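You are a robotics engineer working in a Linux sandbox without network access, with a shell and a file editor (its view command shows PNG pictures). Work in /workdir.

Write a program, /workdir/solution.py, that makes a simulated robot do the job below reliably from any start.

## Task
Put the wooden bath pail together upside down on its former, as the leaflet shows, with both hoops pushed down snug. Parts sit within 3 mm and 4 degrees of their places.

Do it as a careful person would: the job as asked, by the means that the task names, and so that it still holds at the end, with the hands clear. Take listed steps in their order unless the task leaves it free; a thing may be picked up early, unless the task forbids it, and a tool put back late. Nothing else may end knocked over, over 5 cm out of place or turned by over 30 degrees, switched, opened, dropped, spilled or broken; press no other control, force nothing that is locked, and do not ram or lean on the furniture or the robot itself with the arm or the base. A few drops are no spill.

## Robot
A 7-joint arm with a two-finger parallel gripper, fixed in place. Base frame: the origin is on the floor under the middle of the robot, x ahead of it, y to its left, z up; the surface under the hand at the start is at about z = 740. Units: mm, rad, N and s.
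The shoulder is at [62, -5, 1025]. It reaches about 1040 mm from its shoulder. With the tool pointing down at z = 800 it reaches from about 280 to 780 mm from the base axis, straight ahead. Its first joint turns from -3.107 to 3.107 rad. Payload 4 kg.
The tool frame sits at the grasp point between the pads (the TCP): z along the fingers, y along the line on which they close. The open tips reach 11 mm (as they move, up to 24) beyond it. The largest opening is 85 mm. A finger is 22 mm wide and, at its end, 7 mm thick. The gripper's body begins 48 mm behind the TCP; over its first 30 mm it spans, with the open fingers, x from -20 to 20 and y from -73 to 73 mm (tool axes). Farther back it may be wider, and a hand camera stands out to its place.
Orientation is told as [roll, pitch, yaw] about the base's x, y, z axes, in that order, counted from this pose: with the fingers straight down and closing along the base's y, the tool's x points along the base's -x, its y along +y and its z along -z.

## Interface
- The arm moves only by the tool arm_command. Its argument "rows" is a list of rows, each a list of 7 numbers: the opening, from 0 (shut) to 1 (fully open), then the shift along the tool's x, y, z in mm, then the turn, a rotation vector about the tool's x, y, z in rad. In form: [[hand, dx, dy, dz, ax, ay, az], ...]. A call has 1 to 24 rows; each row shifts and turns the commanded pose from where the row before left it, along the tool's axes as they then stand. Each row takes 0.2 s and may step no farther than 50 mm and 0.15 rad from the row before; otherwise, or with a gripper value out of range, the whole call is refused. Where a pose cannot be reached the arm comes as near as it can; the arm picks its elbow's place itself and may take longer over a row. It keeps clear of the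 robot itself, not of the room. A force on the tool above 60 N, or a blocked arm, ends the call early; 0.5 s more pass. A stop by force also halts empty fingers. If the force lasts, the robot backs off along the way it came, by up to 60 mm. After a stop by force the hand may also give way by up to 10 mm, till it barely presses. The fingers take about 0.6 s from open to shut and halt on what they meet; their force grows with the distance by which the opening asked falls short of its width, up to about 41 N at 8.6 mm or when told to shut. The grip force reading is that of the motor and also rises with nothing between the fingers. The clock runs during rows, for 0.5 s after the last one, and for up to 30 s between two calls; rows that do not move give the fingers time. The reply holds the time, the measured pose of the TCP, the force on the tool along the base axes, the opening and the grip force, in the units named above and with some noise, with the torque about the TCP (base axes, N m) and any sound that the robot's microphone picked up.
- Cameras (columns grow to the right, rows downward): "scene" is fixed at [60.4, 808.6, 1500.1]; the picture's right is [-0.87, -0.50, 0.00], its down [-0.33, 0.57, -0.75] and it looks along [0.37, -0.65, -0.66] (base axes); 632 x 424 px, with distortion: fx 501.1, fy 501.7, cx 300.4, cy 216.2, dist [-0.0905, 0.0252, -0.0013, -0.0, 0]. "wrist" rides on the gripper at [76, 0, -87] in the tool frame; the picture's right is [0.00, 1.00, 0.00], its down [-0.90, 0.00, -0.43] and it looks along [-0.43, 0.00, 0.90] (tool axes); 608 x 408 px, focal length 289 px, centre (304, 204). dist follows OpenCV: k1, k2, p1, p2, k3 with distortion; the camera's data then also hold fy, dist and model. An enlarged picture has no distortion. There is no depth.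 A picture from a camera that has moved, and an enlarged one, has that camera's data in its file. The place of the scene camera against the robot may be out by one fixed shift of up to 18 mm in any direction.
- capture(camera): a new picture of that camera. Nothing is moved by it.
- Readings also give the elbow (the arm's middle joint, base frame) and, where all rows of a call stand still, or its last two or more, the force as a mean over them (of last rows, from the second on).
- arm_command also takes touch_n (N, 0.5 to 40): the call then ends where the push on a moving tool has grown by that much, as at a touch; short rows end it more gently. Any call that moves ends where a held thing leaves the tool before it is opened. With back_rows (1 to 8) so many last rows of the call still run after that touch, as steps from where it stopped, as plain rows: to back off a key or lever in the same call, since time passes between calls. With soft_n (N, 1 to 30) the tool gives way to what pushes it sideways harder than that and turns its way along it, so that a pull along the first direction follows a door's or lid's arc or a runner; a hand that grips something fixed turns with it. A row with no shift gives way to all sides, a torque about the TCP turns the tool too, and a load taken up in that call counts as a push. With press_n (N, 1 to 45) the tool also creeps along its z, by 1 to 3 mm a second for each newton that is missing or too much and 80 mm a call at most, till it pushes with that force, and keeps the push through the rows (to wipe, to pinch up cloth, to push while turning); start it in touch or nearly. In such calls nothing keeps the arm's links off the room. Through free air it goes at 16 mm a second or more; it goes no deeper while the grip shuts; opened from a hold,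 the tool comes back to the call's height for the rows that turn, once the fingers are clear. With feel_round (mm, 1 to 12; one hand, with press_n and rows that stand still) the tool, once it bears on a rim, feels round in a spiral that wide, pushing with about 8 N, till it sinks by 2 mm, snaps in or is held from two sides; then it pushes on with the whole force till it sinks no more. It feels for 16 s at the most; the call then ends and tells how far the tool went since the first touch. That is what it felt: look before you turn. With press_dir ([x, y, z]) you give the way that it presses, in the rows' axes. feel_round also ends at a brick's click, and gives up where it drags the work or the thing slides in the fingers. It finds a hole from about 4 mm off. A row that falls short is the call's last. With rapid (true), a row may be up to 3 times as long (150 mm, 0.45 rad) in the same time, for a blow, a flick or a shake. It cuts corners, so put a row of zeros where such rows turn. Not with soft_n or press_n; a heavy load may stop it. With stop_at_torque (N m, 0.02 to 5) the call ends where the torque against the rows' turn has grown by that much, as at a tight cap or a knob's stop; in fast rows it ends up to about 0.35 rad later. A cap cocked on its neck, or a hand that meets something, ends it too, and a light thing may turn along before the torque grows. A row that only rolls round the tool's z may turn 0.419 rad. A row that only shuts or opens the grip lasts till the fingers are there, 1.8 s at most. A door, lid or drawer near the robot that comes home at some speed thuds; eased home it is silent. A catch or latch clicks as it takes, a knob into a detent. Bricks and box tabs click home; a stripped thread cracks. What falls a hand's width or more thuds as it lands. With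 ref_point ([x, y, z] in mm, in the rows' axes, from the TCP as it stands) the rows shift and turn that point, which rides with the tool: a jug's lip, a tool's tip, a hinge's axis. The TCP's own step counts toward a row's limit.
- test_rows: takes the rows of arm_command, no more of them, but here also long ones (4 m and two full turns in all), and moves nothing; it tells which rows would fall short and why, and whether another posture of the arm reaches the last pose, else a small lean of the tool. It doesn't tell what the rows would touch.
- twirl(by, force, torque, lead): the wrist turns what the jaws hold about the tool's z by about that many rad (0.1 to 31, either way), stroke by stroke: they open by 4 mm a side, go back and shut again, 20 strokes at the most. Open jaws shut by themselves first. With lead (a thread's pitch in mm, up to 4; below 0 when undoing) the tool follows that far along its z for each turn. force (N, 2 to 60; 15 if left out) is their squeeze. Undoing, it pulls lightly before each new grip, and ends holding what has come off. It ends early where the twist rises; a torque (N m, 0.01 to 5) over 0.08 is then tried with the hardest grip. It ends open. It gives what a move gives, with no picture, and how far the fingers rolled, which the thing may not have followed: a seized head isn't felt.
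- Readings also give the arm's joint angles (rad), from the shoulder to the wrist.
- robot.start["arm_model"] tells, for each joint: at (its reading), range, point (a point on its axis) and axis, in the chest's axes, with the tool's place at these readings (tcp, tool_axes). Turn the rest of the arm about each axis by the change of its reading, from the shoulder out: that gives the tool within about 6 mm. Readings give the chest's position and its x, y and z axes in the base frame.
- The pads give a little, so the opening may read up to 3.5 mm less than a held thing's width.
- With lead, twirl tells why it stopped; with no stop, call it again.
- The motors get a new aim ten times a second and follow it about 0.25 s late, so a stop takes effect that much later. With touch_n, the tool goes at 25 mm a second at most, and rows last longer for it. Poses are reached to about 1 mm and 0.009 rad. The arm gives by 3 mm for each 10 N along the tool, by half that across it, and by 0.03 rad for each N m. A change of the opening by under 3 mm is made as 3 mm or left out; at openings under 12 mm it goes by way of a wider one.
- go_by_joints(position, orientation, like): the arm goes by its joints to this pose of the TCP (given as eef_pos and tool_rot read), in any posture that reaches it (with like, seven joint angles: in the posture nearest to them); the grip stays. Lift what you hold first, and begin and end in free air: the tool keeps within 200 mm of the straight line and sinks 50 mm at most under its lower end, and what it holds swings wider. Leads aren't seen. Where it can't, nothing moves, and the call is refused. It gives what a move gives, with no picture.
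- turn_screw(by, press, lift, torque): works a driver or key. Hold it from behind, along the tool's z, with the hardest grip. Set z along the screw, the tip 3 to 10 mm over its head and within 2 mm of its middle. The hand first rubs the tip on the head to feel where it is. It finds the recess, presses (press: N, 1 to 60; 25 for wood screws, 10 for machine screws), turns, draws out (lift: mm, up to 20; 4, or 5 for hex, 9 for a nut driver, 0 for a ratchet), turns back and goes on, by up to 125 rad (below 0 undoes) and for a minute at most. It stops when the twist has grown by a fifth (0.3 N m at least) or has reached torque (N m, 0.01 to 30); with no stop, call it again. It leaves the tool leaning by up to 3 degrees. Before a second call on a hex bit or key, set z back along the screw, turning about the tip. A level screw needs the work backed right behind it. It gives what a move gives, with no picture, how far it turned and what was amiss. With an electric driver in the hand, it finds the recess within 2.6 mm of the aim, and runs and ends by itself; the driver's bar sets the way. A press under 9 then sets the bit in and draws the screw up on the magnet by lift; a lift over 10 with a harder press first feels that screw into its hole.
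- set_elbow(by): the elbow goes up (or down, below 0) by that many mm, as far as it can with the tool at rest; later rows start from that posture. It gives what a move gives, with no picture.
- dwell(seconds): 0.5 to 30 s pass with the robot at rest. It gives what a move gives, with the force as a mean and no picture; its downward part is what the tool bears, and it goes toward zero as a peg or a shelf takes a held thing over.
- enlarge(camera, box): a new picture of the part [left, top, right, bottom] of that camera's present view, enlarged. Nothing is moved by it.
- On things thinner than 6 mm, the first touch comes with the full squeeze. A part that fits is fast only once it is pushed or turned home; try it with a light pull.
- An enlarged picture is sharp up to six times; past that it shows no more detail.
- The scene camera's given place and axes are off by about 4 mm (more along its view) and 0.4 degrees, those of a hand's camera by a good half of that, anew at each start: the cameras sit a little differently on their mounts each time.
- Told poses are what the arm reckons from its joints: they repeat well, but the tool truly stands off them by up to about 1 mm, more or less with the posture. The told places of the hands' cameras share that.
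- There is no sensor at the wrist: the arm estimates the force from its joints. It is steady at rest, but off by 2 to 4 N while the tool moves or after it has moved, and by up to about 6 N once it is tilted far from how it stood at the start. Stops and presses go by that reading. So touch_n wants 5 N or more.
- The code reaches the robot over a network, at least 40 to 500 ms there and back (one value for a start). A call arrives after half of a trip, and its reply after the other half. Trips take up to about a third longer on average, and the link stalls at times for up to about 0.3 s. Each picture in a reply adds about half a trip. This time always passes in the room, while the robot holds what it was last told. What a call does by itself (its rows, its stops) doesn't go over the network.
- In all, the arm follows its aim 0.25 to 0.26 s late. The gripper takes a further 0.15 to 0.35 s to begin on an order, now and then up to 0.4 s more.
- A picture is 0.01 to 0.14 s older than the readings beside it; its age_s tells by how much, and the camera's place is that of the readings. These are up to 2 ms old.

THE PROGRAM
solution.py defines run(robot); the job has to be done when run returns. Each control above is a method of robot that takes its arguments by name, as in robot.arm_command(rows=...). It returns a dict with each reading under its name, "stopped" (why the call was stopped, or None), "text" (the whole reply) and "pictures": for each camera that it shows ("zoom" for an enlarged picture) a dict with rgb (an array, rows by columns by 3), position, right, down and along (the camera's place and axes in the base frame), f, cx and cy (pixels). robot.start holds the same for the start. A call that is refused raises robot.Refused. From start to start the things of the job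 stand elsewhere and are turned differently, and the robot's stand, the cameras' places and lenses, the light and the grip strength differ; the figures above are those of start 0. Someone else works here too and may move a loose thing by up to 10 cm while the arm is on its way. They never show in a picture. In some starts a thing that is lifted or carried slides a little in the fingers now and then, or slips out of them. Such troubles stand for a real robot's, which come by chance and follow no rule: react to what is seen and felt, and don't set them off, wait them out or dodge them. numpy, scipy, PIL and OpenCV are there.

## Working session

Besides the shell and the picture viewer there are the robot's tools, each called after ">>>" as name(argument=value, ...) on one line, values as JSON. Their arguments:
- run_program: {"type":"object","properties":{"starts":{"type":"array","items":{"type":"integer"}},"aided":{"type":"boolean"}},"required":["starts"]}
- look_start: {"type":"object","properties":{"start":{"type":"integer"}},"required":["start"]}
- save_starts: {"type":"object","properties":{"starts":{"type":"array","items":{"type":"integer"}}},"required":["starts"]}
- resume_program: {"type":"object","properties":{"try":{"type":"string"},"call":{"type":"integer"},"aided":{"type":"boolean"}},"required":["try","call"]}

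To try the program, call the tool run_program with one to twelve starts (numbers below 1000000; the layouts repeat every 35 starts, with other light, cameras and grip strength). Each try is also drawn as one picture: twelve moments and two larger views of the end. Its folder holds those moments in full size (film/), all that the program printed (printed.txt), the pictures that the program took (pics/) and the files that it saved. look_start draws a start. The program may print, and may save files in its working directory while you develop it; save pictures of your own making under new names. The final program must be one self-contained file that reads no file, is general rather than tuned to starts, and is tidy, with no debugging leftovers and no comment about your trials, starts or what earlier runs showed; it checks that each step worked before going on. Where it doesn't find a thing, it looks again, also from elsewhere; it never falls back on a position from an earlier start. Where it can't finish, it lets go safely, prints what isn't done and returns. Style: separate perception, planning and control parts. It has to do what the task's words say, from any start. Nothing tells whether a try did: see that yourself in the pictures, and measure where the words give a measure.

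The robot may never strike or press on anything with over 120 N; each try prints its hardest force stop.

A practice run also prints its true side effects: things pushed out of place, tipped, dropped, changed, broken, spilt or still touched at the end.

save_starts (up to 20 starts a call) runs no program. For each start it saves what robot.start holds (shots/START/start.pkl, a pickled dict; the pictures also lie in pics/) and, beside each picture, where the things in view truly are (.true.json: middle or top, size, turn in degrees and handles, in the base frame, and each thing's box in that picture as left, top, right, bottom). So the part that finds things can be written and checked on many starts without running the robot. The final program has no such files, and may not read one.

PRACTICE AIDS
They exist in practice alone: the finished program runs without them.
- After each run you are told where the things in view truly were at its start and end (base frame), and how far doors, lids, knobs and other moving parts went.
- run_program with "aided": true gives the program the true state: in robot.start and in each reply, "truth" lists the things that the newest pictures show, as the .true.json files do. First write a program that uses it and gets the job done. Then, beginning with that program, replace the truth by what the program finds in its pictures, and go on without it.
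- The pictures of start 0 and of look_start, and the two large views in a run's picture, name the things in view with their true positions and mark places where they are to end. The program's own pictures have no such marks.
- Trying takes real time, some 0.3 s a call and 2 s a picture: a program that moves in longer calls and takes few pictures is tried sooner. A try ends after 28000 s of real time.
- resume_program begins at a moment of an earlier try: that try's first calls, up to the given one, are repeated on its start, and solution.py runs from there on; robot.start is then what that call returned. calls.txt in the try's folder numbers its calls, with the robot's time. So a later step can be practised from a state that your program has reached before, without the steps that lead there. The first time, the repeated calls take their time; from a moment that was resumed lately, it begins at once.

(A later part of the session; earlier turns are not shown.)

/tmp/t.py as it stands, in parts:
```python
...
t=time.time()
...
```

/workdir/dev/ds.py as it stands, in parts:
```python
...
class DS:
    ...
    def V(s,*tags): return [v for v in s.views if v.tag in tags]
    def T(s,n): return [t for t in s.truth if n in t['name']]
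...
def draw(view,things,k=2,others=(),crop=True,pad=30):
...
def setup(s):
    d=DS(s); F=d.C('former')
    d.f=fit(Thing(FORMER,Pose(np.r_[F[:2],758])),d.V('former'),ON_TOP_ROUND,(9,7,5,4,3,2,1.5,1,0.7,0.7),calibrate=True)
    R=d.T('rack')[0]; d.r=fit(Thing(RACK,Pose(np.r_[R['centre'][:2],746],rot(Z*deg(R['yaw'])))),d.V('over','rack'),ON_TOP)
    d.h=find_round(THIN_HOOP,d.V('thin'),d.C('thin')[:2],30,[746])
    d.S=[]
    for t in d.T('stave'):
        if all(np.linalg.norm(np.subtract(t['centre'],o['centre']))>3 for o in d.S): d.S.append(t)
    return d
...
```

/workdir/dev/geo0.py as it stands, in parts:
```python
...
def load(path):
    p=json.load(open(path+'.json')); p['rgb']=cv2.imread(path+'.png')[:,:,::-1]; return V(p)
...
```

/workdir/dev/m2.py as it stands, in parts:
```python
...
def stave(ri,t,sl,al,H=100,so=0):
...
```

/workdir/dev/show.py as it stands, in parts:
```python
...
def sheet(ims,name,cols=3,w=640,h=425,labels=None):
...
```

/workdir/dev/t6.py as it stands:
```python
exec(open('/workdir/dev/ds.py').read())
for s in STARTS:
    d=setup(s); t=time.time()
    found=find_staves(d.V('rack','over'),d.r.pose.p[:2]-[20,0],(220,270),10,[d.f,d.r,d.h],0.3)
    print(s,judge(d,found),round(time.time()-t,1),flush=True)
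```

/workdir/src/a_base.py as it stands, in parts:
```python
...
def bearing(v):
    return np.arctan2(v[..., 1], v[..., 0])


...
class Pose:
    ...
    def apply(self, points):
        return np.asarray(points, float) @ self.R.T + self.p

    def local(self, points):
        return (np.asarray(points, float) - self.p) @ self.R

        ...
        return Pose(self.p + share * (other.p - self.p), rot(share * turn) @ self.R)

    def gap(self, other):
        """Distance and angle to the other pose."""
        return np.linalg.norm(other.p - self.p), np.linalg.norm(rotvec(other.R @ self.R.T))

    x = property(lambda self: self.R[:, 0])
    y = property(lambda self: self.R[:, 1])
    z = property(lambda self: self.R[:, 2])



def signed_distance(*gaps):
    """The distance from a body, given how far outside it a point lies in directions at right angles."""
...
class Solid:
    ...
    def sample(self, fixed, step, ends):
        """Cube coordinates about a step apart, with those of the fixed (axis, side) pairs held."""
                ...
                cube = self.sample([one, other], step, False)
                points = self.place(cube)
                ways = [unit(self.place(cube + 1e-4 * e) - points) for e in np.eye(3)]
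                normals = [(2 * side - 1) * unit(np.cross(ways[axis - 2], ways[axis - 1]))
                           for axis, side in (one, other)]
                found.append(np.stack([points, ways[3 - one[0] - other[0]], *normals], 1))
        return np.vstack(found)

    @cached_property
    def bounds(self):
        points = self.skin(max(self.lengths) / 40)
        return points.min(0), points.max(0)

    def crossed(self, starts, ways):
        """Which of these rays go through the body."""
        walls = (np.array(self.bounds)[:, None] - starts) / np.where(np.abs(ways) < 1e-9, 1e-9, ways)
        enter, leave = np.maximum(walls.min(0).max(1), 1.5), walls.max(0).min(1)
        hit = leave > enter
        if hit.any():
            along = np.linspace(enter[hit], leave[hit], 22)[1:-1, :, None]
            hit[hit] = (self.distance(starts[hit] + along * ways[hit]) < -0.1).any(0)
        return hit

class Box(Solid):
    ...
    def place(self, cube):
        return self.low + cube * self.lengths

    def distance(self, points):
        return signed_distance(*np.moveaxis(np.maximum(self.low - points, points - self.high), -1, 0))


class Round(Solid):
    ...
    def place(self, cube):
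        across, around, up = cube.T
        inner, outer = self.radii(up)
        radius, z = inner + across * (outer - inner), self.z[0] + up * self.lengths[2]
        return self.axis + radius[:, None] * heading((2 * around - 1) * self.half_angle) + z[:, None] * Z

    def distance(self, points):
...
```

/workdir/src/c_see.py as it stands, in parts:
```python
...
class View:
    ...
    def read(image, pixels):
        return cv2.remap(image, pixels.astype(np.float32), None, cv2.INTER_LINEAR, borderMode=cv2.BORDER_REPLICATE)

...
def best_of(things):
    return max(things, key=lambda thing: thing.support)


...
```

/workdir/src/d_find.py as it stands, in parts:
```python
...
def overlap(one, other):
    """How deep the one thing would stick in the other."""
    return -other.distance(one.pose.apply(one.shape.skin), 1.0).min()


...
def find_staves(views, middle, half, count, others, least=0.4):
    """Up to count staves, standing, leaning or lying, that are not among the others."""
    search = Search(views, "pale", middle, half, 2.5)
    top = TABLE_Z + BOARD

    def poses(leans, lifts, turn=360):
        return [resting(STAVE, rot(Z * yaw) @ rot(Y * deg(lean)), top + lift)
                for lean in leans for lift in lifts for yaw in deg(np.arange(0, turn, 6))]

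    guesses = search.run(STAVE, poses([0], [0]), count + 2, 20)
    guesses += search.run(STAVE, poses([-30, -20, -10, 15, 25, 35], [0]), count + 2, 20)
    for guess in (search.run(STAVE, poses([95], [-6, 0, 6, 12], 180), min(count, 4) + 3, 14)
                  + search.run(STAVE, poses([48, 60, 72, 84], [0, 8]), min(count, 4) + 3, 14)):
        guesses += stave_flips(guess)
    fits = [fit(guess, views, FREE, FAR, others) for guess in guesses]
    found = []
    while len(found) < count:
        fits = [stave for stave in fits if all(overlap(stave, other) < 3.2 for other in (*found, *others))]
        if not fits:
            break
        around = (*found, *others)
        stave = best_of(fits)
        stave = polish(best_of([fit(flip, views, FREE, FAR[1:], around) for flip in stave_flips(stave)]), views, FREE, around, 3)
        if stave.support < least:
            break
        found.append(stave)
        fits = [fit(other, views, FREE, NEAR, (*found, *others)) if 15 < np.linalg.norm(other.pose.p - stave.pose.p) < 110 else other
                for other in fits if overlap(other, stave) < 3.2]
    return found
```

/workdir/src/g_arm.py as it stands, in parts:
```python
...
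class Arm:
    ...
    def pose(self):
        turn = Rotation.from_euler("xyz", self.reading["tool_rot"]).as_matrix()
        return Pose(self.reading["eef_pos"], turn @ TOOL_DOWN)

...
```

```bash
cd /workdir && cat dev/lib0.py dev/e4.py dev/e5.py dev/e6.py dev/pics.py dev/show.py dev/rl.py; ls runs; ls start0/pics
```

```text
import numpy as np, pickle, json
from scipy.spatial.transform import Rotation as Rot
R0=np.diag([-1.,1,-1])
CAM_P=np.array([76.5,0,-87.4]); CAM_R=np.array([[0,1,0],[-0.9029,0,-0.4299],[-0.4299,0,0.9029]]).T
def E(*a): return Rot.from_euler('xyz',a).as_matrix()@R0
def look(cam,target,down):
    z=unit(np.array(target,float)-cam); x=unit(np.cross(down,z)); y=np.cross(z,x)
    R=np.c_[x,y,z]@CAM_R.T; R=Rot.from_matrix(R).as_matrix()
    return np.array(cam)-R@CAM_P,R
class Dev:
    def __init__(s,robot): s.robot=robot; s.r=robot.start; s.h=1.0; s.log=[]
    def pose(s):
        r=s.r; return np.array(r['eef_pos']),Rot.from_euler('xyz',r['tool_rot']).as_matrix()@R0
    def move(s,p,R,h=None,step=45,rstep=0.14,**kw):
        if h is not None: s.h=h
        p0,Ra=s.pose(); p=np.array(p,float)
        rv=Rot.from_matrix(Ra.T@R).as_rotvec()
        n=int(max(1,np.ceil(np.linalg.norm(p-p0)/step),np.ceil(np.linalg.norm(rv)/rstep)))
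        rows=[];Rc=Ra
        for i in range(n):
            rows.append([s.h,*(Rc.T@(p-p0)/n),*(rv/n)]); Rc=Rc@Rot.from_rotvec(rv/n).as_matrix()
        for i in range(0,n,24):
            s.r=s.robot.arm_command(rows=[list(map(float,r)) for r in rows[i:i+24]],**kw)
            if s.r['stopped']: break
        p1,R1=s.pose()
        print('move',np.round(p,1),'err',np.round(p1-p,1),np.round(Rot.from_matrix(R1@R.T).as_rotvec(),3),'q',s.r['joint angles'],'F',s.r['contact_force'],s.r['grip_width'],s.r['stopped'])
    def joints(s,p,R,like=None):
        kw={} if like is None else dict(like=list(map(float,like)))
        try:
            s.r=s.robot.go_by_joints(position=list(map(float,p)),orientation=list(map(float,Rot.from_matrix(R@R0.T).as_euler('xyz'))),**kw)
        except s.robot.Refused as e: print('refused',e); return False
        p1,R1=s.pose()
        print('joints',np.round(p,1),'err',np.round(p1-p,1),np.round(Rot.from_matrix(R1@R.T).as_rotvec(),3),'q',s.r['joint angles'],'t',s.r['t'],s.r['stopped'])
        return True
    def pic(s,name,cam='wrist',box=None):
        r=s.robot.capture(camera=cam) if box is None else s.robot.enlarge(camera=cam,box=[int(b) for b in box])
        p=r['pictures'][cam if box is None else 'zoom']
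        s.log.append(dict(name=name,pic=p,eef=s.r['eef_pos'],rot=s.r['tool_rot'],truth=r.get('truth'),q=s.r['joint angles'],w=s.r['grip_width']))
        return p
    def save(s,f): pickle.dump(s.log,open(f,'wb'))
def run(robot):
    a=X0(robot); F=np.array([470.2,60.5,838]); D=np.array([428.9,-193.3,786])
    h=heading(deg(40)); th=deg(9); s=np.cross(Z,h)
    flat=Pose.from_axes(D-h*77+Z*5,Z,h)
    for flip in (1,-1):
        flat=Pose.from_axes(D-h*77+Z*5,Z*flip,h)
        G=flat.turned(s*th,D+h*43); h2=heading(deg(70))
        put=Pose.from_axes(F-h2*(77+23)+Z*5.5,Z*flip,h2)
        path=[G.shifted(-h*40+Z*100),G.shifted(-h*40),G,G.shifted(Z*80),put.shifted(Z*40),put,put.shifted(-h2*35),put.shifted(-h2*35+Z*100)]
        ok,q=a.ok(*path); print(ok,q.round(2))
        if ok: break
    a.goto(*path); a.rep('over'); a.opening=52
    a.rep('pre',a.move(path[1])); a.rep('in',a.move(G,speed=40)); tr(a.szoom(D),'bottom')
    for w in (38,24,14,0): a.grip(w); a.rep('grip')
    tr(a.szoom(D),'bottom')
    a.rep('lift',a.move(path[3],speed=80)); a.rep('carry',a.move(path[4],speed=100)); tr(a.szoom(F),'bottom'); robot.capture(camera='wrist')
    a.rep('put',a.move(put,speed=30)); tr(a.szoom(F),'bottom')
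    a.grip(22,5); a.rep('open'); a.rep('back',a.move(path[6],speed=40)); tr(a.szoom(F),'bottom','former'); a.move(path[7])
    a.opening=40
    for flip in (1,-1):
        P=Pose.from_axes(F-h2*(np.sqrt(73.1**2-400)+11)+Z*(2+tip_reach(40)),np.cross(Z,h2)*flip,-Z)
        path=[P.shifted(-h2*33+Z*120),P.shifted(-h2*33),P,P.shifted(-h2*8),P.shifted(-h2*8+Z*120)]
        if a.ok(*path)[0]: break
    a.goto(*path); a.rep('down',a.move(path[1])); a.rep('push',a.move(P,speed=20)); tr(a.szoom(F),'bottom','former'); a.move(path[3],speed=40); a.move(path[4])
    tr(a.szoom(F),'bottom','former'); print(a.reading['text'])
SL=0.0875
def face_grip(depth,flip):
    z=unit([SL,0,-1]); tip=np.array([80.9+4.5-0.41-SL*(100-depth)-79.3,0,50-depth])
    return Pose.from_axes(tip-z*tip_reach(10),X*flip,z)
def run(robot):
    patch(robot); a=X0(robot); F=np.array([470.2,60.5,758])
    yaw=deg(-173.25); c0=np.array([378.2,426.5,796]); t=heading(yaw+np.pi/2); n=heading(yaw)
    S=[Pose(c0+t*63*i-n*60*r,rot(Z*yaw)) for r,i in ((0,3),(0,2),(0,1),(0,0),(0,-1),(1,3),(1,2),(1,0),(1,-1))]
    def place(k,P):
        ang=deg(36*k); h=heading(ang); T=Pose(F+h*79.3+Z*50,rot(Z*ang))
        best=None
        for flip in (1,-1):
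            g=face_grip(12,flip); G=P@g; Q=T@g
            p1=[G.shifted(Z*130),G.shifted(-G.z*25),G]; p2=[Q.shifted(Z*125+h*7),Q.shifted(Z*8+h*1.3),Q.shifted(Z*3.5)]
            o1,q1=a.ok(*p1); o2,q2=a.ok(*p2)
            if o1 and o2:
                c=abs(q1[0]-q2[0]).max()
                if best is None or c<best[0]: best=(c,p1,p2,q1,q2)
        c,p1,p2,q1,q2=best
        a.opening=30; a.goto(*p1); a.move(p1[1]); a.move(p1[2],speed=50); a.rep(f'at{k}'); a.grip(0,4); a.rep('grip')
        a.move(p1[2].shifted(Z*30),speed=60); a.move(p1[0]); a.goto(*p2)
        if k in(0,9): robot.capture(camera='wrist')
        a.rep('in',a.move(p2[1],speed=80)); a.rep('seat',a.move(p2[2],speed=25)); a.grip(17,4); a.move(p2[2].shifted(-p2[2].z*25),speed=60); a.move(p2[2].shifted(Z*110))
    for k,P in enumerate(S): place(k,P)
    tr(a.szoom(F+Z*60),'stave','former','bottom')
    # lying
    R=np.array([[-0.02,0.93,0.38],[0.09,0.38,-0.92],[-1,0.02,-0.09]]); P=Pose([489.5,470.4,752.5],rot(rotvec(R))); P.p+=P.x*0.3
    done=False
    for al in (35,25):
      for flip in (1,-1):
        gen=unit([-SL,0,1]); nrm=unit([1,0,SL])
        z=nrm*np.cos(deg(al))-gen*np.sin(deg(al))
        G=P@Pose.from_axes([0,0,8],Y*flip,z)
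        low=(G.apply([[s*11,y,tip_reach(52)] for s in(-1,1) for y in(-30,30)]))[:,2].min(); G=G.shifted(G.z*(747-low)/G.z[2])
        g=P.inv()@G; U=Pose([470,400,796.5+0],rot(Z*deg(75))).shifted([0,-230,-6]); U.p[:2]=[650,200]; U=Pose([600,350,796.3],rot(Z*deg(60))); Q=U@g
        p1=[G.shifted(Z*150),G.shifted(-G.z*40),G]; p2=[Q.shifted(Z*130),Q,Q.shifted(-Q.z*50),Q.shifted(-Q.z*50+Z*130)]
        if a.ok(*p1)[0] and a.ok(*p2)[0] and G.x[2]>0: done=True; break
      if done: break
    print(al,flip,done,g.p)
    a.opening=66; a.goto(*p1); a.move(p1[1]); a.rep('at',a.move(G,speed=40)); a.szoom(P.p,50); a.grip(0,4); a.rep('grip'); a.move(G.shifted(Z*20),speed=40); a.move(p1[0]); robot.capture(camera='wrist')
    a.goto(*p2); a.move(Q.shifted(Z*10)); a.rep('stand',a.move(Q,speed=25)); r=a.szoom(U.p,50); a.grip(66,4); a.move(p2[2],speed=50); a.move(p2[3]); 
    r=a.szoom(U.p,50); tt=[t for t in r['truth'] if 'stave' in t['name'] and t['centre'][1]>250][0]; print(tt)
    place(9,Pose(tt['centre'],rot(Z*deg(tt['yaw']))))
    tr(a.szoom(F+Z*60),'stave','former','bottom')
SL=0.0875
def face_grip(depth,flip):
    z=unit([SL,0,-1]); tip=np.array([80.9+4.5-0.41-SL*(100-depth)-79.3,0,50-depth])
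    return Pose.from_axes(tip-z*tip_reach(10),X*flip,z)
def run(robot):
    patch(robot); a=X0(robot); F=np.array([470.2,60.5,758]); D=np.array([428.9,-193.3,786])
    R=np.array([[-0.02,0.93,0.38],[0.09,0.38,-0.92],[-1,0.02,-0.09]]); P=Pose([489.5,470.4,752.5],rot(rotvec(R))); P.p+=P.x*0.3
    gen=unit([-SL,0,1]); nrm=unit([1,0,SL]); h=heading(deg(40)); s=np.cross(Z,h)
    # stave on the pedestal: narrow end towards -h
    U=Pose.from_axes([0,0,0],np.cross(-h,-Z),-h)@Pose.from_axes([0,0,0],Y,gen).inv(); U.p=D-h*18+Z*6.2
    for flip in (1,-1):
        G=P@Pose.from_axes([0,0,26],Y*flip,nrm); G=G.shifted(Z*(747.2+tip_reach(52)-G.p[2]))
        g=P.inv()@G; Q=U@g
        p1=[G.shifted(Z*150),G.shifted(-G.z*40),G]; p2=[Q.shifted(Z*150),Q.shifted(Z*1)]
        if a.ok(*p1)[0] and a.ok(*p2)[0]: break
    a.opening=60; a.goto(*p1); a.move(p1[1]); a.rep('at',a.move(G,speed=40)); a.grip(0,4); a.rep('grip'); a.move(G.shifted(Z*20),speed=40); a.move(G.shifted(Z*200)); robot.capture(camera='wrist')
    a.goto(p2[0].shifted(Z*50)); a.move(Q.shifted(Z*10)); a.rep('lay',a.move(p2[1],speed=25)); a.grip(63,4); a.move(p2[0]); a.szoom(U.p,50)
    ang=deg(324); hh=heading(ang); T=Pose(F+hh*79.3+Z*50,rot(Z*ang))
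    for flip in (1,-1):
        g=face_grip(12,flip); G=(U@face_grip(14,flip)).turned(s*deg(12),D+h*32); Q=T@g
        p1=[G.shifted(-h*35+Z*120),G.shifted(-h*35),G]; p2=[Q.shifted(Z*125+hh*7),Q.shifted(Z*8+hh*1.3),Q.shifted(Z*3.5)]
        if a.ok(*p1)[0] and a.ok(*p2)[0]: break
    a.opening=58; a.goto(*p1); a.move(p1[1]); a.rep('at',a.move(G,speed=40)); a.szoom(U.p,50)
    for w in (42,28,16,0): a.grip(w)
    a.rep('grip'); a.szoom(U.p,50); a.move(G.shifted(Z*200)); a.goto(*p2); robot.capture(camera='wrist')
    a.rep('in',a.move(p2[1],speed=80)); a.rep('seat',a.move(p2[2],speed=25)); a.grip(17,4); a.move(p2[2].shifted(-p2[2].z*25),speed=60); a.move(p2[2].shifted(Z*110))
    tr(a.szoom(F+Z*60),'stave','former','bottom')
    for name,C,r,H in (('thin',np.array([590.7,348.6,746]),87.9,12),('broad',np.array([609.4,-286.5,746]),83.4,20)):
        o=unit(np.r_[60-C[0],-C[1],0]); z=unit(-Z+o*SL)
        for flip in (1,-1):
            G=Pose.from_axes(C+o*(r+SL*(H/2-3))+Z*3-z*tip_reach(3),o*flip,z); Q=G.shifted(np.r_[F[:2]-C[:2],859.5-749])
            p1=[G.shifted(Z*150),G.shifted(-z*30),G]; p2=[Q.shifted(Z*60),Q]
            if a.ok(*p1)[0] and a.ok(*p2)[0]: break
        a.opening=20; a.goto(*p1); a.move(p1[1]); a.rep('at',a.move(G,speed=40)); a.grip(0,4); a.rep('grip'); a.move(G.shifted(Z*20),speed=40); a.move(G.shifted(Z*170),p2[0]); robot.capture(camera='wrist'); tr(a.szoom(F+Z*120),name)
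        a.rep('over',a.move(Q,speed=30)); tr(a.szoom(F+Z*60),name); a.grip(14,5); a.rep('open'); print(a.reading['text'][-200:]); a.move(Q.shifted(Z*80)); tr(a.szoom(F+Z*60),name,'former')
        z0=[t for t in a.szoom(F+Z*60)['truth'] if name in t['name']][0]['centre'][2]+H/2
        for force in (8,25):
          for az in (180,60,-60):
            o=heading(deg(az)); z=unit(-Z-o*np.tan(deg(13)))
            for flip in (1,-1):
                P=Pose.from_axes([0,0,0],np.cross(Z,o)*flip,z); P.p=np.r_[F[:2],z0]+o*(89.6-SL*(z0-758)+0.6)-z*tip_reach(0)+P.x*np.sign(P.x@o)*11
                up=unit(Z-o*SL); p1=[P.shifted(Z*130+o*3),P.shifted(up*12+o*2),P.shifted(up*5),P.shifted(-up*14)]
                if a.ok(*p1)[0] and P.x@o>0: break
            a.opening=0; a.goto(*p1); a.move(*p1[1:3],speed=100); st=a.move(p1[3],speed=15,touch_n=force); a.rep(f'push {az} {force} dz {a.pose.p[2]-P.p[2]:.1f}',st)
            tr(a.szoom(F+Z*60),name); a.move(p1[1],p1[0])
        tr(a.szoom(F+Z*60),'hoop','former','stave','bottom')
    cam=np.array([690,-10,990.]); p,R=look(cam,[815,-5,815],Z); 
    if a.goto(Pose(p+Z*40,R)): a.move(Pose(p,R)); robot.capture(camera='wrist'); robot.enlarge(camera='wrist',box=[150,60,450,260])
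import sys,glob; sys.path.insert(0,'/workdir/dev')
from show import *
run=sorted(glob.glob('/workdir/runs/*'+(sys.argv[1] if sys.argv[1]!='-' else '')+'*'))[-1]
fs=sorted(glob.glob(run+'/pics/*.png')); fs=[f for f in fs if '/000_' not in f]
sel=eval('fs'+sys.argv[2]) if len(sys.argv)>2 and sys.argv[2][0]=='[' else ([f for f in fs if int(f.split('/')[-1].split('_')[0]) in eval('['+sys.argv[2]+']')] if len(sys.argv)>2 else fs)
cols=int(sys.argv[3]) if len(sys.argv)>3 else 3
w=int(sys.argv[4]) if len(sys.argv)>4 else 480
print(run,len(fs)); sheet([cv2.imread(f)[:,:,::-1] for f in sel],'/workdir/v/a.png',cols,w,w*2//3,[f.split('/')[-1][:-4] for f in sel])
import cv2,numpy as np,pickle
def sheet(ims,name,cols=3,w=640,h=425,labels=None):
    out=[]
    for k,i in enumerate(ims):
        o=np.zeros((h,w,3),np.uint8); i=np.ascontiguousarray(i[:,:,::-1])
        s=min(w/i.shape[1],h/i.shape[0])
        if s<1 or s>1.2: i=cv2.resize(i,None,fx=s*0.999,fy=s*0.999,interpolation=cv2.INTER_AREA if s<1 else cv2.INTER_CUBIC)
        o[:i.shape[0],:i.shape[1]]=i
        if labels: cv2.putText(o,str(labels[k]),(4,18),0,0.6,(0,255,255),2)
        out.append(o)
    while len(out)%cols: out.append(out[0]*0)
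    cv2.imwrite(name,np.vstack([np.hstack(out[i:i+cols]) for i in range(0,len(out),cols)]))
import sys; sys.path.insert(0,'/workdir/dev')
from m1 import *
m=np.load('/workdir/dev/m0.npy')[:6]
ex=np.array([np.cos(np.radians(-83.25)),np.sin(np.radians(-83.25)),0]); ey=np.cross([0,0,1],ex); c=np.array([521,380,0.])
out=[]
def rect(i,o,a,b,ra,rb,k=10):
    v=corr(V(L[i]['pic']),m); A,B=np.meshgrid(np.arange(*ra,1/k),np.arange(*rb,1/k))
    im=(255*(v.samp(v.proj(o+A[...,None]*a+B[...,None]*b))/255)**0.55).astype(np.uint8)[::-1].copy()
    for t in range(ra[0],ra[1],5):
        cv2.line(im,((t-ra[0])*k,0),((t-ra[0])*k,10),(0,0,255),1)
        if t%10==0: cv2.putText(im,str(t),((t-ra[0])*k-15,24),0,0.45,(0,0,255),1)
    for t in range(rb[0],rb[1],5):
        y=im.shape[0]-(t-rb[0])*k; cv2.line(im,(0,y),(10,y),(0,0,255),1); cv2.putText(im,str(t),(12,y+4),0,0.45,(0,0,255),1)
    return im
Zv=np.array([0,0,1.])
out=[rect(39,c-160*ex,ey,Zv,(-175,-45),(735,785)),rect(37,c+Zv*776,ey,ex,(-175,-45),(0,20)),rect(37,c+Zv*758,ey,ex,(-175,-45),(0,20)),rect(16,c+Zv*776,ey,ex,(-175,-45),(-170,-145))]
cv2.imwrite('v/a.png',np.vstack(out)[:,:,::-1])
002_start1
004_start0
005_start0
006_start0
007_start0
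008_start0
009_start0
010_start0
011_start0
012_start0
013_start0
014_start25
014_start3
014_start5
014_start9
015_start10
015_start15
015_start18
015_start19
015_start20
015_start21
015_start26
015_start27
015_start29
015_start33
000_scene.json
000_scene.png
000_wrist.json
000_wrist.png
```

View /workdir/start0/pics/000_scene.png

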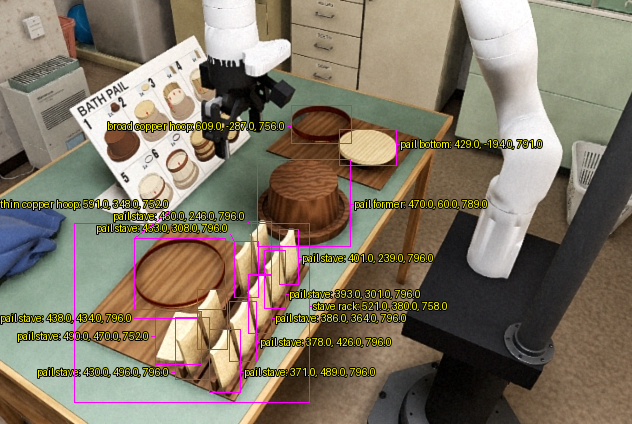

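```bash
cd /workdir && python3 - <<'E'
import re
p='src/a_base.py'; s=open(p).read()
s=s.replace('''    @cached_property
    def bounds(self):
        corners''','''    @cached_property
    def core(self):
        return np.vstack([solid.place(solid.sample([(0, 0.5)], self.step, False)) for solid in self.solids])

    @cached_property
    def bounds(self):
        corners''')
s=s.replace("self.R[:, 2])\n\n\n\n","self.R[:, 2])\n\n\n")
open(p,'w').write(s)
p='src/d_find.py'; s=open(p).read()
s=s.replace('''    return -other.distance(one.pose.apply(one.shape.skin), 1.0).min()''','''    return -other.distance(one.pose.apply(np.vstack([one.shape.skin, one.shape.core])), 1.0).min()''')
s=s.replace('''        if stave.support < least:
            break
        found.append(stave)
''','''        if stave.support < least:
            break
        fits.remove(best_of(fits))
        if any(overlap(stave, other) > 3.2 for other in found):
            continue
        found.append(stave)
''')
open(p,'w').write(s)
p='dev/ds.py'; s=open(p).read()
s=s.replace("d.T('stave')","d.T('pail stave')")
open(p,'w').write(s)
E
timeout 560 python3 dev/t6.py
```

```text
3 0.66 0.69 0.70 0.73 0.69 0.74(e1.4 t95/95) 0.63 0.71(e0.8 t88/88) 0.70 0.65 6.4
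5 0.74 0.71 0.72 0.73 0.67 0.84(e1.1 t84/84) 0.76 0.71 0.63(e0.9 t94/95) 0.79(e1.4 t73/73) 6.3
9 0.75 0.80(e0.9 t80/79) 0.75 0.69(e0.8 t95/95) 0.74 0.73 0.72 0.71 0.71(e1.1 t95/95) 0.68 7.5
25 BAD0.43(e4.2 t32/29) 0.71 0.75 0.74 0.71 0.70(e1.8 t95/95) 0.72 0.71 0.76 0.73 6.7
10 0.72 0.73 0.70 0.74 0.65(e0.5 t95/95) 0.71 0.65 0.66 0.68 0.65(e0.5 t86/86) 7.3
18 0.71 0.76 0.75 0.67 0.73(e0.5 t101/101) 0.75 0.77 0.75 0.72 0.68 6.1
20 0.62(e0.6 t96/95) 0.64 0.66 0.67 0.47(e1.5 t94/95) 0.60(e1.1 t62/62) 0.66 0.64 0.73 0.56 7.0
21 0.77 0.74 0.74 0.74 0.81(e0.9 t86/86) 0.69 0.69(e0.8 t96/95) 0.69 0.67 0.70 6.0
26 0.65(e1.2 t94/95) MISS[503.0, 499.0, 794.0]t16 0.74 0.81 0.61(e0.6 t94/95) 0.60(e0.6 t4/4) 0.69 0.66 BAD0.70(e1.9 t3/0) 0.74 6.7
27 0.76 0.75 0.76 0.74 0.68 0.77(e0.7 t74/74) 0.75 0.76 0.78 0.67 6.3
29 0.58(e1.7 t95/95) 0.64 0.63 0.71(e1.4 t96/95) 0.67 0.67 0.53(e0.8 t88/89) 0.64 0.61 BAD0.64(e1.7 t85/95) 7.3
33 0.70 0.68 0.70 0.69 0.67(e1.6 t95/95) 0.76(e0.9 t79/79) 0.74(e1.7 t77/77) 0.68 0.69 0.68 7.7
15 0.57 0.62 0.61 0.62 0.60 0.62 0.58(e1.8 t94/95) 0.60 0.62 0.58 7.0
19 0.78 0.78 0.74(e1.0 t95/95) 0.78 0.76 MISS[569.0, 491.0, 796.0]t0 0.74 0.76 0.76 0.75 EXTRA[818. 631. 799.]0.48 7.6
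```

```bash
cd /workdir && cat > dev/t7.py <<'E'
exec(open('/workdir/dev/ds.py').read())
ims=[]
for s in eval(sys.argv[1]):
    d=setup(s)
    found=find_staves(d.V('rack','over'),d.r.pose.p[:2]-[20,0],(220,270),10,[d.f,d.r,d.h],0.3)
    print(s,d.r.pose.p,np.degrees(bearing(d.r.pose.x)),[(d.r.pose.local(t['centre']).round(),t['tilt']) for t in d.S])
    ims+=[draw(v,found,1,[d.f,d.r,d.h],crop=False) for v in d.V('rack')[:3]]
sheet(ims,'/workdir/v/a.png',3,608,408)
E
python3 dev/t7.py "[26,19,25]"
```

```text
26 [599.98 404.63 745.98] -90.83508154576901 [(array([-154.,  -25.,    6.]), 95), (array([-93., -98.,  48.]), 16), (array([  -0., -137.,   50.]), 0), (array([  63., -137.,   50.]), 0), (array([-81.,  50.,   6.]), 95), (array([-126.,  -75.,   50.]), 4), (array([-63., -76.,  50.]), 2), (array([ -0., -77.,  50.]), 0), (array([ 63., -77.,  50.]), 0), (array([126., -77.,  50.]), 0)]
19 [653.7  369.04 745.99] -86.22527752649097 [(array([-127., -137.,   50.]), 0), (array([ -64., -137.,   50.]), 0), (array([-87.,  -9.,   6.]), 95), (array([  62., -137.,   50.]), 0), (array([ 125., -137.,   50.]), 0), (array([-127.,  -76.,   50.]), 0), (array([-64., -77.,  50.]), 0), (array([ -1., -77.,  50.]), 0), (array([ 62., -77.,  50.]), 0), (array([125., -77.,  50.]), 0)]
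25 [572.7  368.76 745.99] -87.89286106253037 [(array([-150., -128.,   44.]), 29), (array([ -62., -136.,   50.]), 0), (array([   1., -137.,   50.]), 0), (array([  64., -137.,   50.]), 0), (array([ 127., -137.,   50.]), 0), (array([-144.,   -0.,    6.]), 95), (array([-62., -76.,  50.]), 0), (array([  1., -77.,  50.]), 0), (array([ 64., -77.,  50.]), 0), (array([127., -77.,  50.]), 0)]
```

View /workdir/v/a.png

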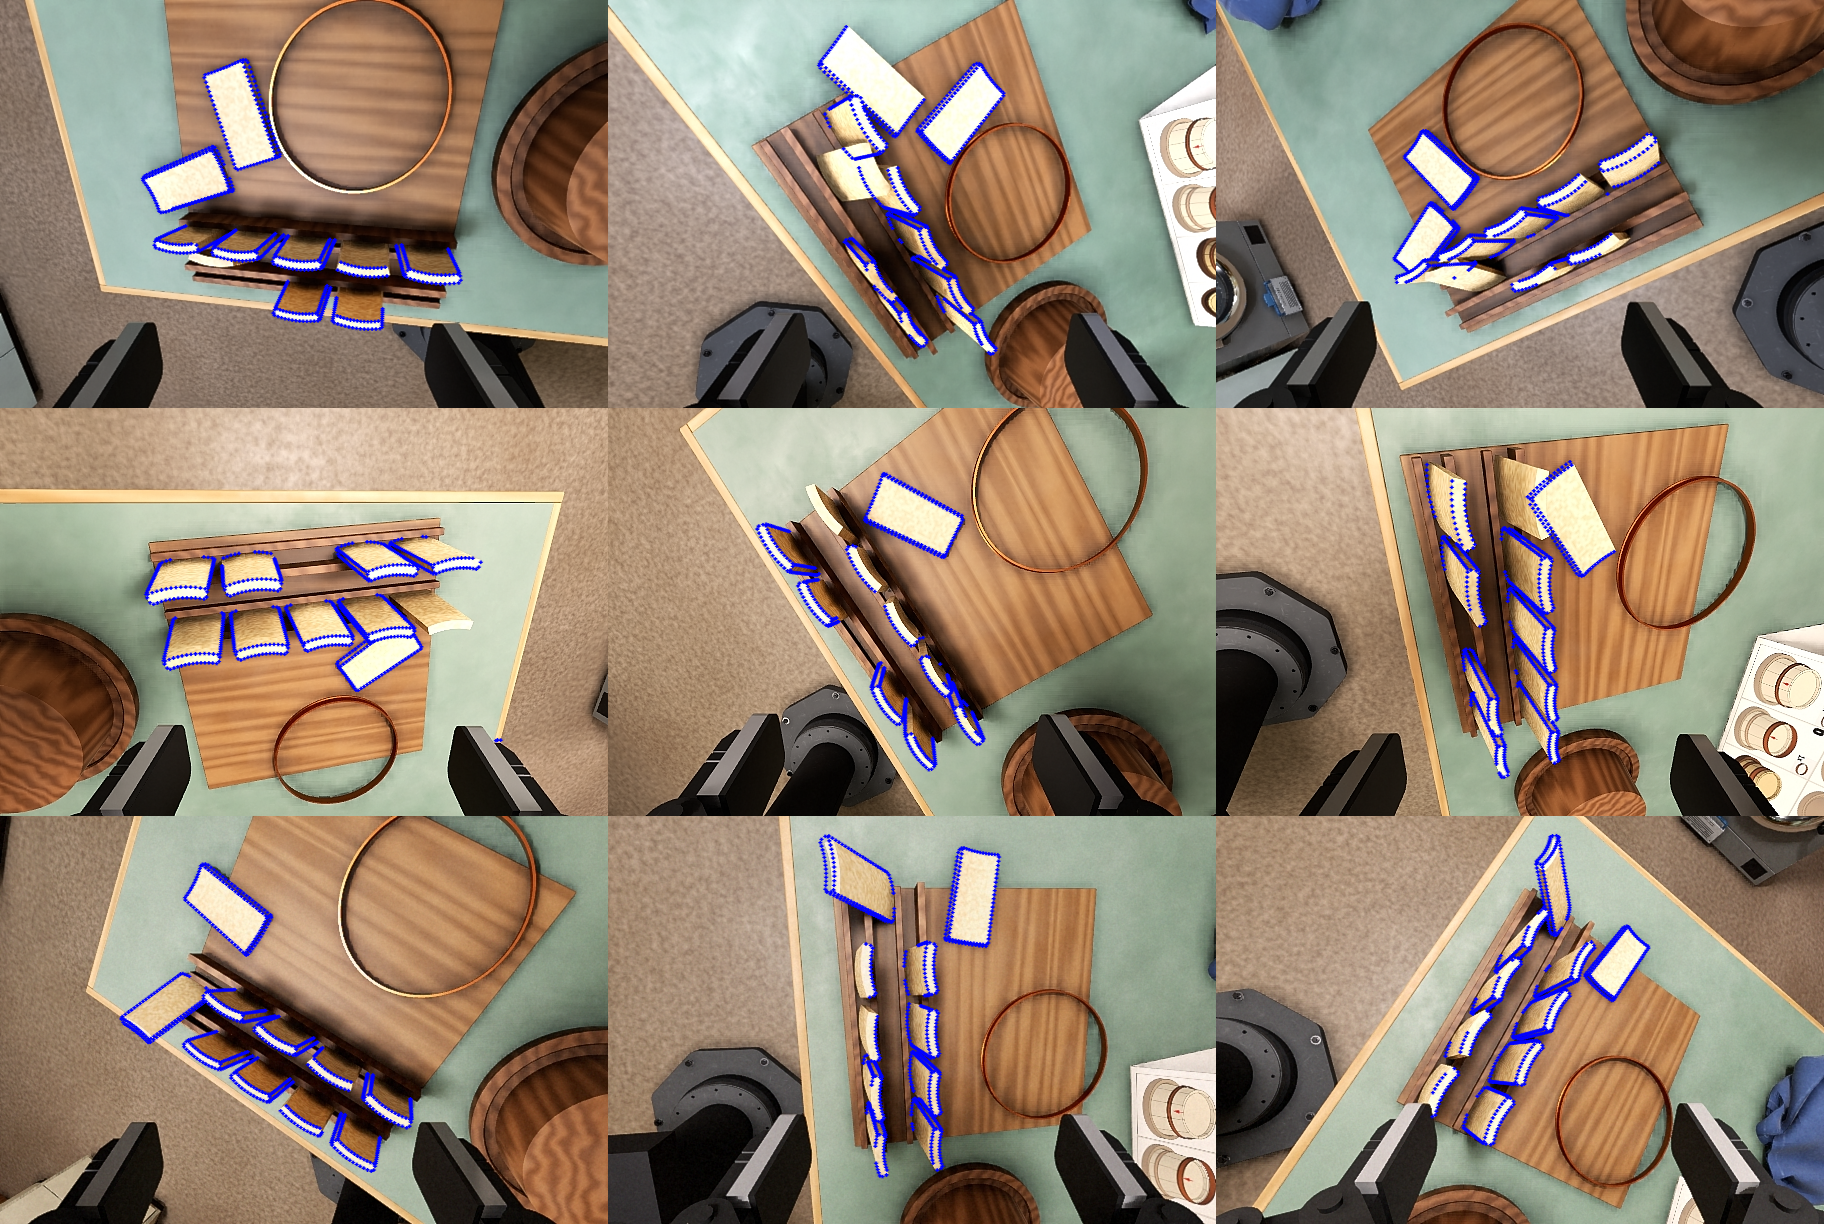

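```bash
cd /workdir && timeout 300 python3 dev/lf.py 2>&1 | tail -40; python3 - <<'E'
import pickle,numpy as np
s=pickle.load(open('/workdir/shots/0/start.pkl','rb')); print(np.array(s['arm_model']['range']).T)
E
tail -n 12 runs/01[123]_start0/printed.txt | cut -c1-170
```

```text
[ 5.56000e-01  3.22100e+00  8.70000e-02  2.80620e+02 -9.50000e-02
  3.23900e+00  3.77246e+02  6.30000e-02  9.20000e-02] 0.5278325096176747
770.0 148 | 770.5 148 | 771.0 148 | 771.5 148 | 772.0 148 | 772.5 148 | 773.0 148 | 773.5 148 | 774.0 148 | 774.5 149 | 775.0 149 | 775.5 149 | 776.0 151 | 776.5 153 | 777.0 154 | 777.5 150 | 778.0 137 | 778.5 114 | 779.0 88 | 779.5 66 | 780.0 54 | 780.5 51 | 781.0 54 | 781.5 60 | 782.0 63 | 782.5 64 | 783.0 67 | 783.5 74 | 784.0 81 | 784.5 86 | 785.0 88 | 785.5 88 | 786.0 88 | 786.5 88 | 787.0 85 | 787.5 78 | 788.0 69 | 788.5 61 | 789.0 59 | 789.5 62 | 790.0 63 | 790.5 60 | 791.0 52 | 791.5 50 | 792.0 59 | 792.5 80 | 793.0 109 | 793.5 135 | 794.0 150 | 794.5 155 | 795.0 154 | 795.5 152 | 796.0 150 | 796.5 150 | 797.0 149 | 797.5 149 | 798.0 149 | 798.5 149 | 799.0 149 | 799.5 149 | 800.0 149 | 800.5 149 | 801.0 149 | 801.5 149 | 802.0 149 | 802.5 149 | 803.0 150 | 803.5 149 | 804.0 149 | 804.5 149 | 805.0 149 | 805.5 148 | 806.0 148 | 806.5 148 | 807.0 148 | 807.5 148 | 808.0 148 | 808.5 148 | 809.0 148 | 809.5 148 | 810.0 148 | 810.5 148 | 811.0 148 | 811.5 148 | 812.0 148 | 812.5 148 | 813.0 148 | 813.5 149 | 814.0 149 | 814.5 149 | 815.0 149 | 815.5 149 | 816.0 149 | 816.5 149 | 817.0 149 | 817.5 148 | 818.0 148 | 818.5 148 | 819.0 148 | 819.5 149 | 820.0 151 | 820.5 154 | 821.0 154 | 821.5 148 | 822.0 130 | 822.5 104 | 823.0 78 | 823.5 61 | 824.0 52 | 824.5 50 | 825.0 52 | 825.5 54 | 826.0 56 | 826.5 61 | 827.0 68 | 827.5 77 | 828.0 84 | 828.5 86 | 829.0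 86 | 829.5 86 | 830.0 85 | 830.5 85 | 831.0 84 | 831.5 84 | 832.0 85 | 832.5 85 | 833.0 85 | 833.5 85 | 834.0 85 | 834.5 85 | 835.0 85 | 835.5 85 | 836.0 85 | 836.5 85 | 837.0 85 | 837.5 86 | 838.0 86 | 838.5 85 | 839.0 81 | 839.5 73 | 840.0 65 | 840.5 61 | 841.0 63 | 841.5 66 | 842.0 63 | 842.5 55 | 843.0 49 | 843.5 51 | 844.0 67 | 844.5 92 | 845.0 120 | 845.5 141 | 846.0 151 | 846.5 153 | 847.0 151 | 847.5 150 | 848.0 149 | 848.5 148 | 849.0 148 | 849.5 148 | 850.0 148 | 850.5 148 | 851.0 148 | 851.5 148 | 852.0 148 | 852.5 148 | 853.0 148 | 853.5 148 | 854.0 147 | 854.5 148 | 855.0 149 | 855.5 151 | [[-3.05433 -2.19911 -3.05433  0.03491 -3.05433 -2.04204 -3.05433]
 [ 3.05433  2.19911  3.05433  2.53073  3.05433  2.04204  3.05433]]
==> runs/011_start0/printed.txt <==
    pail former [470.0, 60.0, 789.0] -96.0 0
    pail bottom [470.0, 60.0, 843.0] -61.0 0
    pail stave [407.0, 107.0, 808.0] 144.0 0
    pail stave [447.0, 136.0, 808.0] 108.0 0
    pail stave [495.0, 136.0, 808.0] 71.0 1
    pail stave [534.0, 106.0, 808.0] 36.0 0
    pail stave [550.0, 60.0, 808.0] 0.0 0
    pail stave [495.0, -15.0, 808.0] -72.0 0
    pail stave [446.0, -15.0, 808.0] -108.0 0
    pail stave [582.0, 314.0, 758.0] 58.0 78
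    pail stave [406.0, 14.0, 808.0] -144.0 0
    pail stave [390.0, 61.0, 808.0] 179.0 0

==> runs/012_start0/printed.txt <==
grip 391.1 err [ 0.2 -0.2 -0.4] [-0.001  0.001  0.   ] w 3.5 36.5 F [ 0.7 -0.9 -0.1] None 
    thin copper hoop [470.0, 62.0, 922.0] -82.0 0
over 400.5 err [ 0.5  0.  -0.6] [-0.001  0.001  0.002] w 3.5 36.2 F [-0.2 -0.4  1.1] None 
    thin copper hoop [470.0, 62.0, 862.0] -82.0 0
open 403.4 err [ 0.3  0.  -0.4] [-0.001  0.001  0.002] w 14.1 0.1 F [-0.3 -0.3  1.5] None 
19.0]
joints allow a turn about the tool's z of: [3.316, -5.411]
chest position: [0.1, 0.1, 1024.8]
chest axes: [[1.0, 0.0, 0.0], [0.0, 1.0, 0.0], [0.0, 0.0, 1.0]]
stops so far: 1, the hardest at 60 N
    pail former [470.0, 60.0, 789.0] -96.0 0
    thin copper hoop [470.0, 60.0, 783.0] -82.0 0

==> runs/013_start0/printed.txt <==
    pail stave [500.0, 133.0, 808.0] 68.0 0
    pail stave [537.0, 102.0, 808.0] 32.0 0
    pail stave [549.0, 55.0, 808.0] -3.0 0
    pail stave [493.0, -15.0, 808.0] -74.0 0
    pail stave [423.0, -72.0, 761.0] 75.0 106
    pail stave [526.0, 225.0, 752.0] 126.0 85
    pail stave [404.0, 18.0, 808.0] -148.0 0
    pail stave [392.0, 65.0, 808.0] 177.0 0
    thin copper hoop [471.0, 60.0, 782.0] -83.0 1
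    broad copper hoop [471.0, 60.0, 828.0] -158.0 1
    hoop board [513.0, -240.0, 763.0] -91.0 0
no ik [780.56748142  -6.37730074 957.36793161]
```

```bash
cd /workdir && ls shots/0 shots/0/pics; python3 - <<'E'
import json,glob,numpy as np
np.set_printoptions(suppress=True,linewidth=170,precision=0)
for s in range(35):
    T={}
    for f in glob.glob(f'/workdir/shots/{s}/**/*.true.json',recursive=True):
        d=json.load(open(f)); d=d if isinstance(d,list) else d.get('things',d)
        for t in d: T[(t['name'],tuple(t['centre']))]=t
    g=lambda n:[t for t in T.values() if n in t['name']]
    F=np.array(g('former')[0]['centre']); o=[]
    for n in('thin','broad','bottom','hoop board','rack'):
        o.append(str((np.array(g(n)[0]['centre'])-F)[:2])+(str(g(n)[0]['yaw']) if n in('hoop board','rack') else '') if g(n) else '-')
    loose=[(int(t['tilt']),int(t['centre'][2])) for t in g('pail stave') if t['tilt']>3]
    print(s,F[:2],*o,len(g('pail stave')),loose)
print(set(t['name'] for t in T.values()), g('hoop board'))
E
```

```text
shots/0:
pics
start.pkl

shots/0/pics:
000_scene.json
000_scene.png
000_scene.true.json
000_wrist.json
000_wrist.png
000_wrist.true.json
0 [470.  60.] [121. 288.] [ 139. -347.] [ -41. -254.] - [ 51. 320.]-83.0 10 [(95, 752)]
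1 [509. 164.] [ 62. 256.] [ 148. -379.] [ -47. -239.] - [ -4. 296.]-90.0 10 [(95, 752)]
2 [469.  17.] [155. 274.] [ 198. -345.] [  12. -249.] - [ 87. 310.]-86.0 10 [(95, 752)]
3 [552. 113.] [ 69. 257.] [ 105. -273.] [ -80. -258.] [   6. -302.]-89.0 - 10 [(95, 752), (88, 758)]
4 [614. 114.] [ 56. 264.] [ 104. -321.] [ -83. -254.] [   1. -299.]-90.0 - 10 [(95, 752)]
5 [566.  -4.] [ 55. 274.] [  96. -360.] [ -81. -214.] [   4. -261.]-91.0 - 10 [(84, 762), (95, 752), (73, 763)]
6 [623.   7.] [ 94. 254.] [ 107. -343.] [ -57. -219.] - - 10 [(95, 752)]
7 [542.  71.] [ 87. 260.] [  82. -385.] [ -49. -242.] - [ 20. 298.]-88.0 10 [(95, 752)]
8 [535.  98.] [ 94. 287.] [ 115. -355.] [ -65. -218.] - [ 26. 323.]-87.0 10 [(95, 752)]
9 [460. -41.] [146. 300.] [ 124. -275.] [ -26. -258.] [  60. -300.]-88.0 - 10 [(79, 760), (95, 752), (95, 752)]
10 [606. -49.] [ 76. 391.] [ 119. -342.] [ -70. -270.] - [ -4. 332.]-92.0 10 [(95, 753), (86, 754)]
11 [626.  11.] [ 37. 252.] [  96. -261.] [ -81. -268.] - - 10 [(95, 752)]
12 [598. 112.] [106. 302.] [ 123. -339.] [ -82. -241.] [   5. -281.]-87.0 - 10 []
13 [582. -40.] [ 56. 267.] [  39. -320.] [-115. -271.] [ -31. -317.]-91.0 - 10 [(95, 752)]
14 [517. 111.] [ 84. 313.] [ 131. -362.] [ -65. -252.] [  13. -307.]-97.0 - 10 []
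15 [668.  59.] [ 58. 297.] [ 122. -370.] [ -92. -236.] - - 10 [(95, 752)]
16 [670.  15.] [ 62. 339.] [  80. -372.] [-102. -235.] [ -21. -287.]-95.0 - 10 [(85, 749)]
17 [570.  -3.] [ 51. 273.] [  87. -320.] [-102. -246.] - [-15. 313.]-90.0 10 [(95, 752)]
18 [524.  19.] [154. 287.] [ 194. -249.] [   2. -234.] - [ 81. 291.]-90.0 10 [(101, 751)]
19 [669.  52.] [118. 352.] [  53. -254.] [ -91. -242.] - [-16. 318.]-86.0 10 [(95, 752)]
20 [613.  62.] [ 81. 258.] [  83. -311.] [ -69. -291.] - - 10 [(95, 752), (95, 746), (62, 768)]
21 [624. -40.] [ 62. 270.] [  80. -265.] [-116. -238.] - [ -7. 307.]-87.0 10 [(86, 756), (95, 752)]
22 [519.  65.] [106. 272.] [ 132. -366.] [ -45. -274.] - [ 38. 310.]-88.0 10 [(95, 752)]
23 [555.  61.] [108. 280.] [  91. -317.] [ -69. -297.] - [  2. 316.]-85.0 10 [(95, 752)]
24 [531. 101.] [113. 280.] [ 114. -345.] [ -85. -244.] [   0. -289.]-90.0 [ 24. 310.]-88.0 10 [(95, 752)]
25 [573.  57.] [101. 259.] [  82. -282.] [ -61. -233.] - [ -1. 310.]-88.0 10 [(29, 790), (95, 752)]
26 [618. 117.] [ 46. 247.] [  79. -257.] [-108. -242.] - - 10 [(95, 752), (16, 794), (95, 752), (4, 796)]
27 [671. -39.] [ 94. 369.] [  85. -347.] [-103. -249.] [ -16. -292.]-88.0 - 10 [(74, 762)]
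28 [581.   2.] [138. 336.] [ 118. -365.] [ -62. -251.] - - 10 [(95, 752)]
29 [570. 165.] [106. 274.] [ 111. -296.] [-113. -268.] - [-28. 309.]-89.0 10 [(95, 752), (95, 762), (89, 757), (95, 752)]
30 [670. -53.] [ 44. 281.] [  75. -288.] [ -54. -269.] - - 10 [(95, 752)]
31 [618. -46.] [153. 257.] [ -29. -365.] [ -48. -236.] - [ 37. 306.]-90.0 10 [(95, 752)]
32 [550. -46.] [ 69. 264.] [ 113. -336.] [ -58. -226.] - [  3. 304.]-90.0 10 [(95, 752)]
33 [480.   3.] [110. 282.] [ 148. -309.] [ -72. -237.] - [ 43. 320.]-88.0 10 [(95, 752), (79, 761), (77, 766)]
34 [487. 107.] [126. 275.] [  81. -361.] [ -84. -243.] [   2. -286.]-89.0 - 10 [(95, 752)]
{'pail former', 'broad copper hoop', 'hoop board', 'pail stave', 'pail bottom', 'thin copper hoop'} [{'name': 'hoop board', 'centre': [489.0, -179.0, 763.0], 'size': [270.0, 330.0, 46.0], 'yaw': -89.0, 'tilt': 0, 'foot_top_z': [740.0, 786.0], 'box': [282, 88, 439, 178]}]
```

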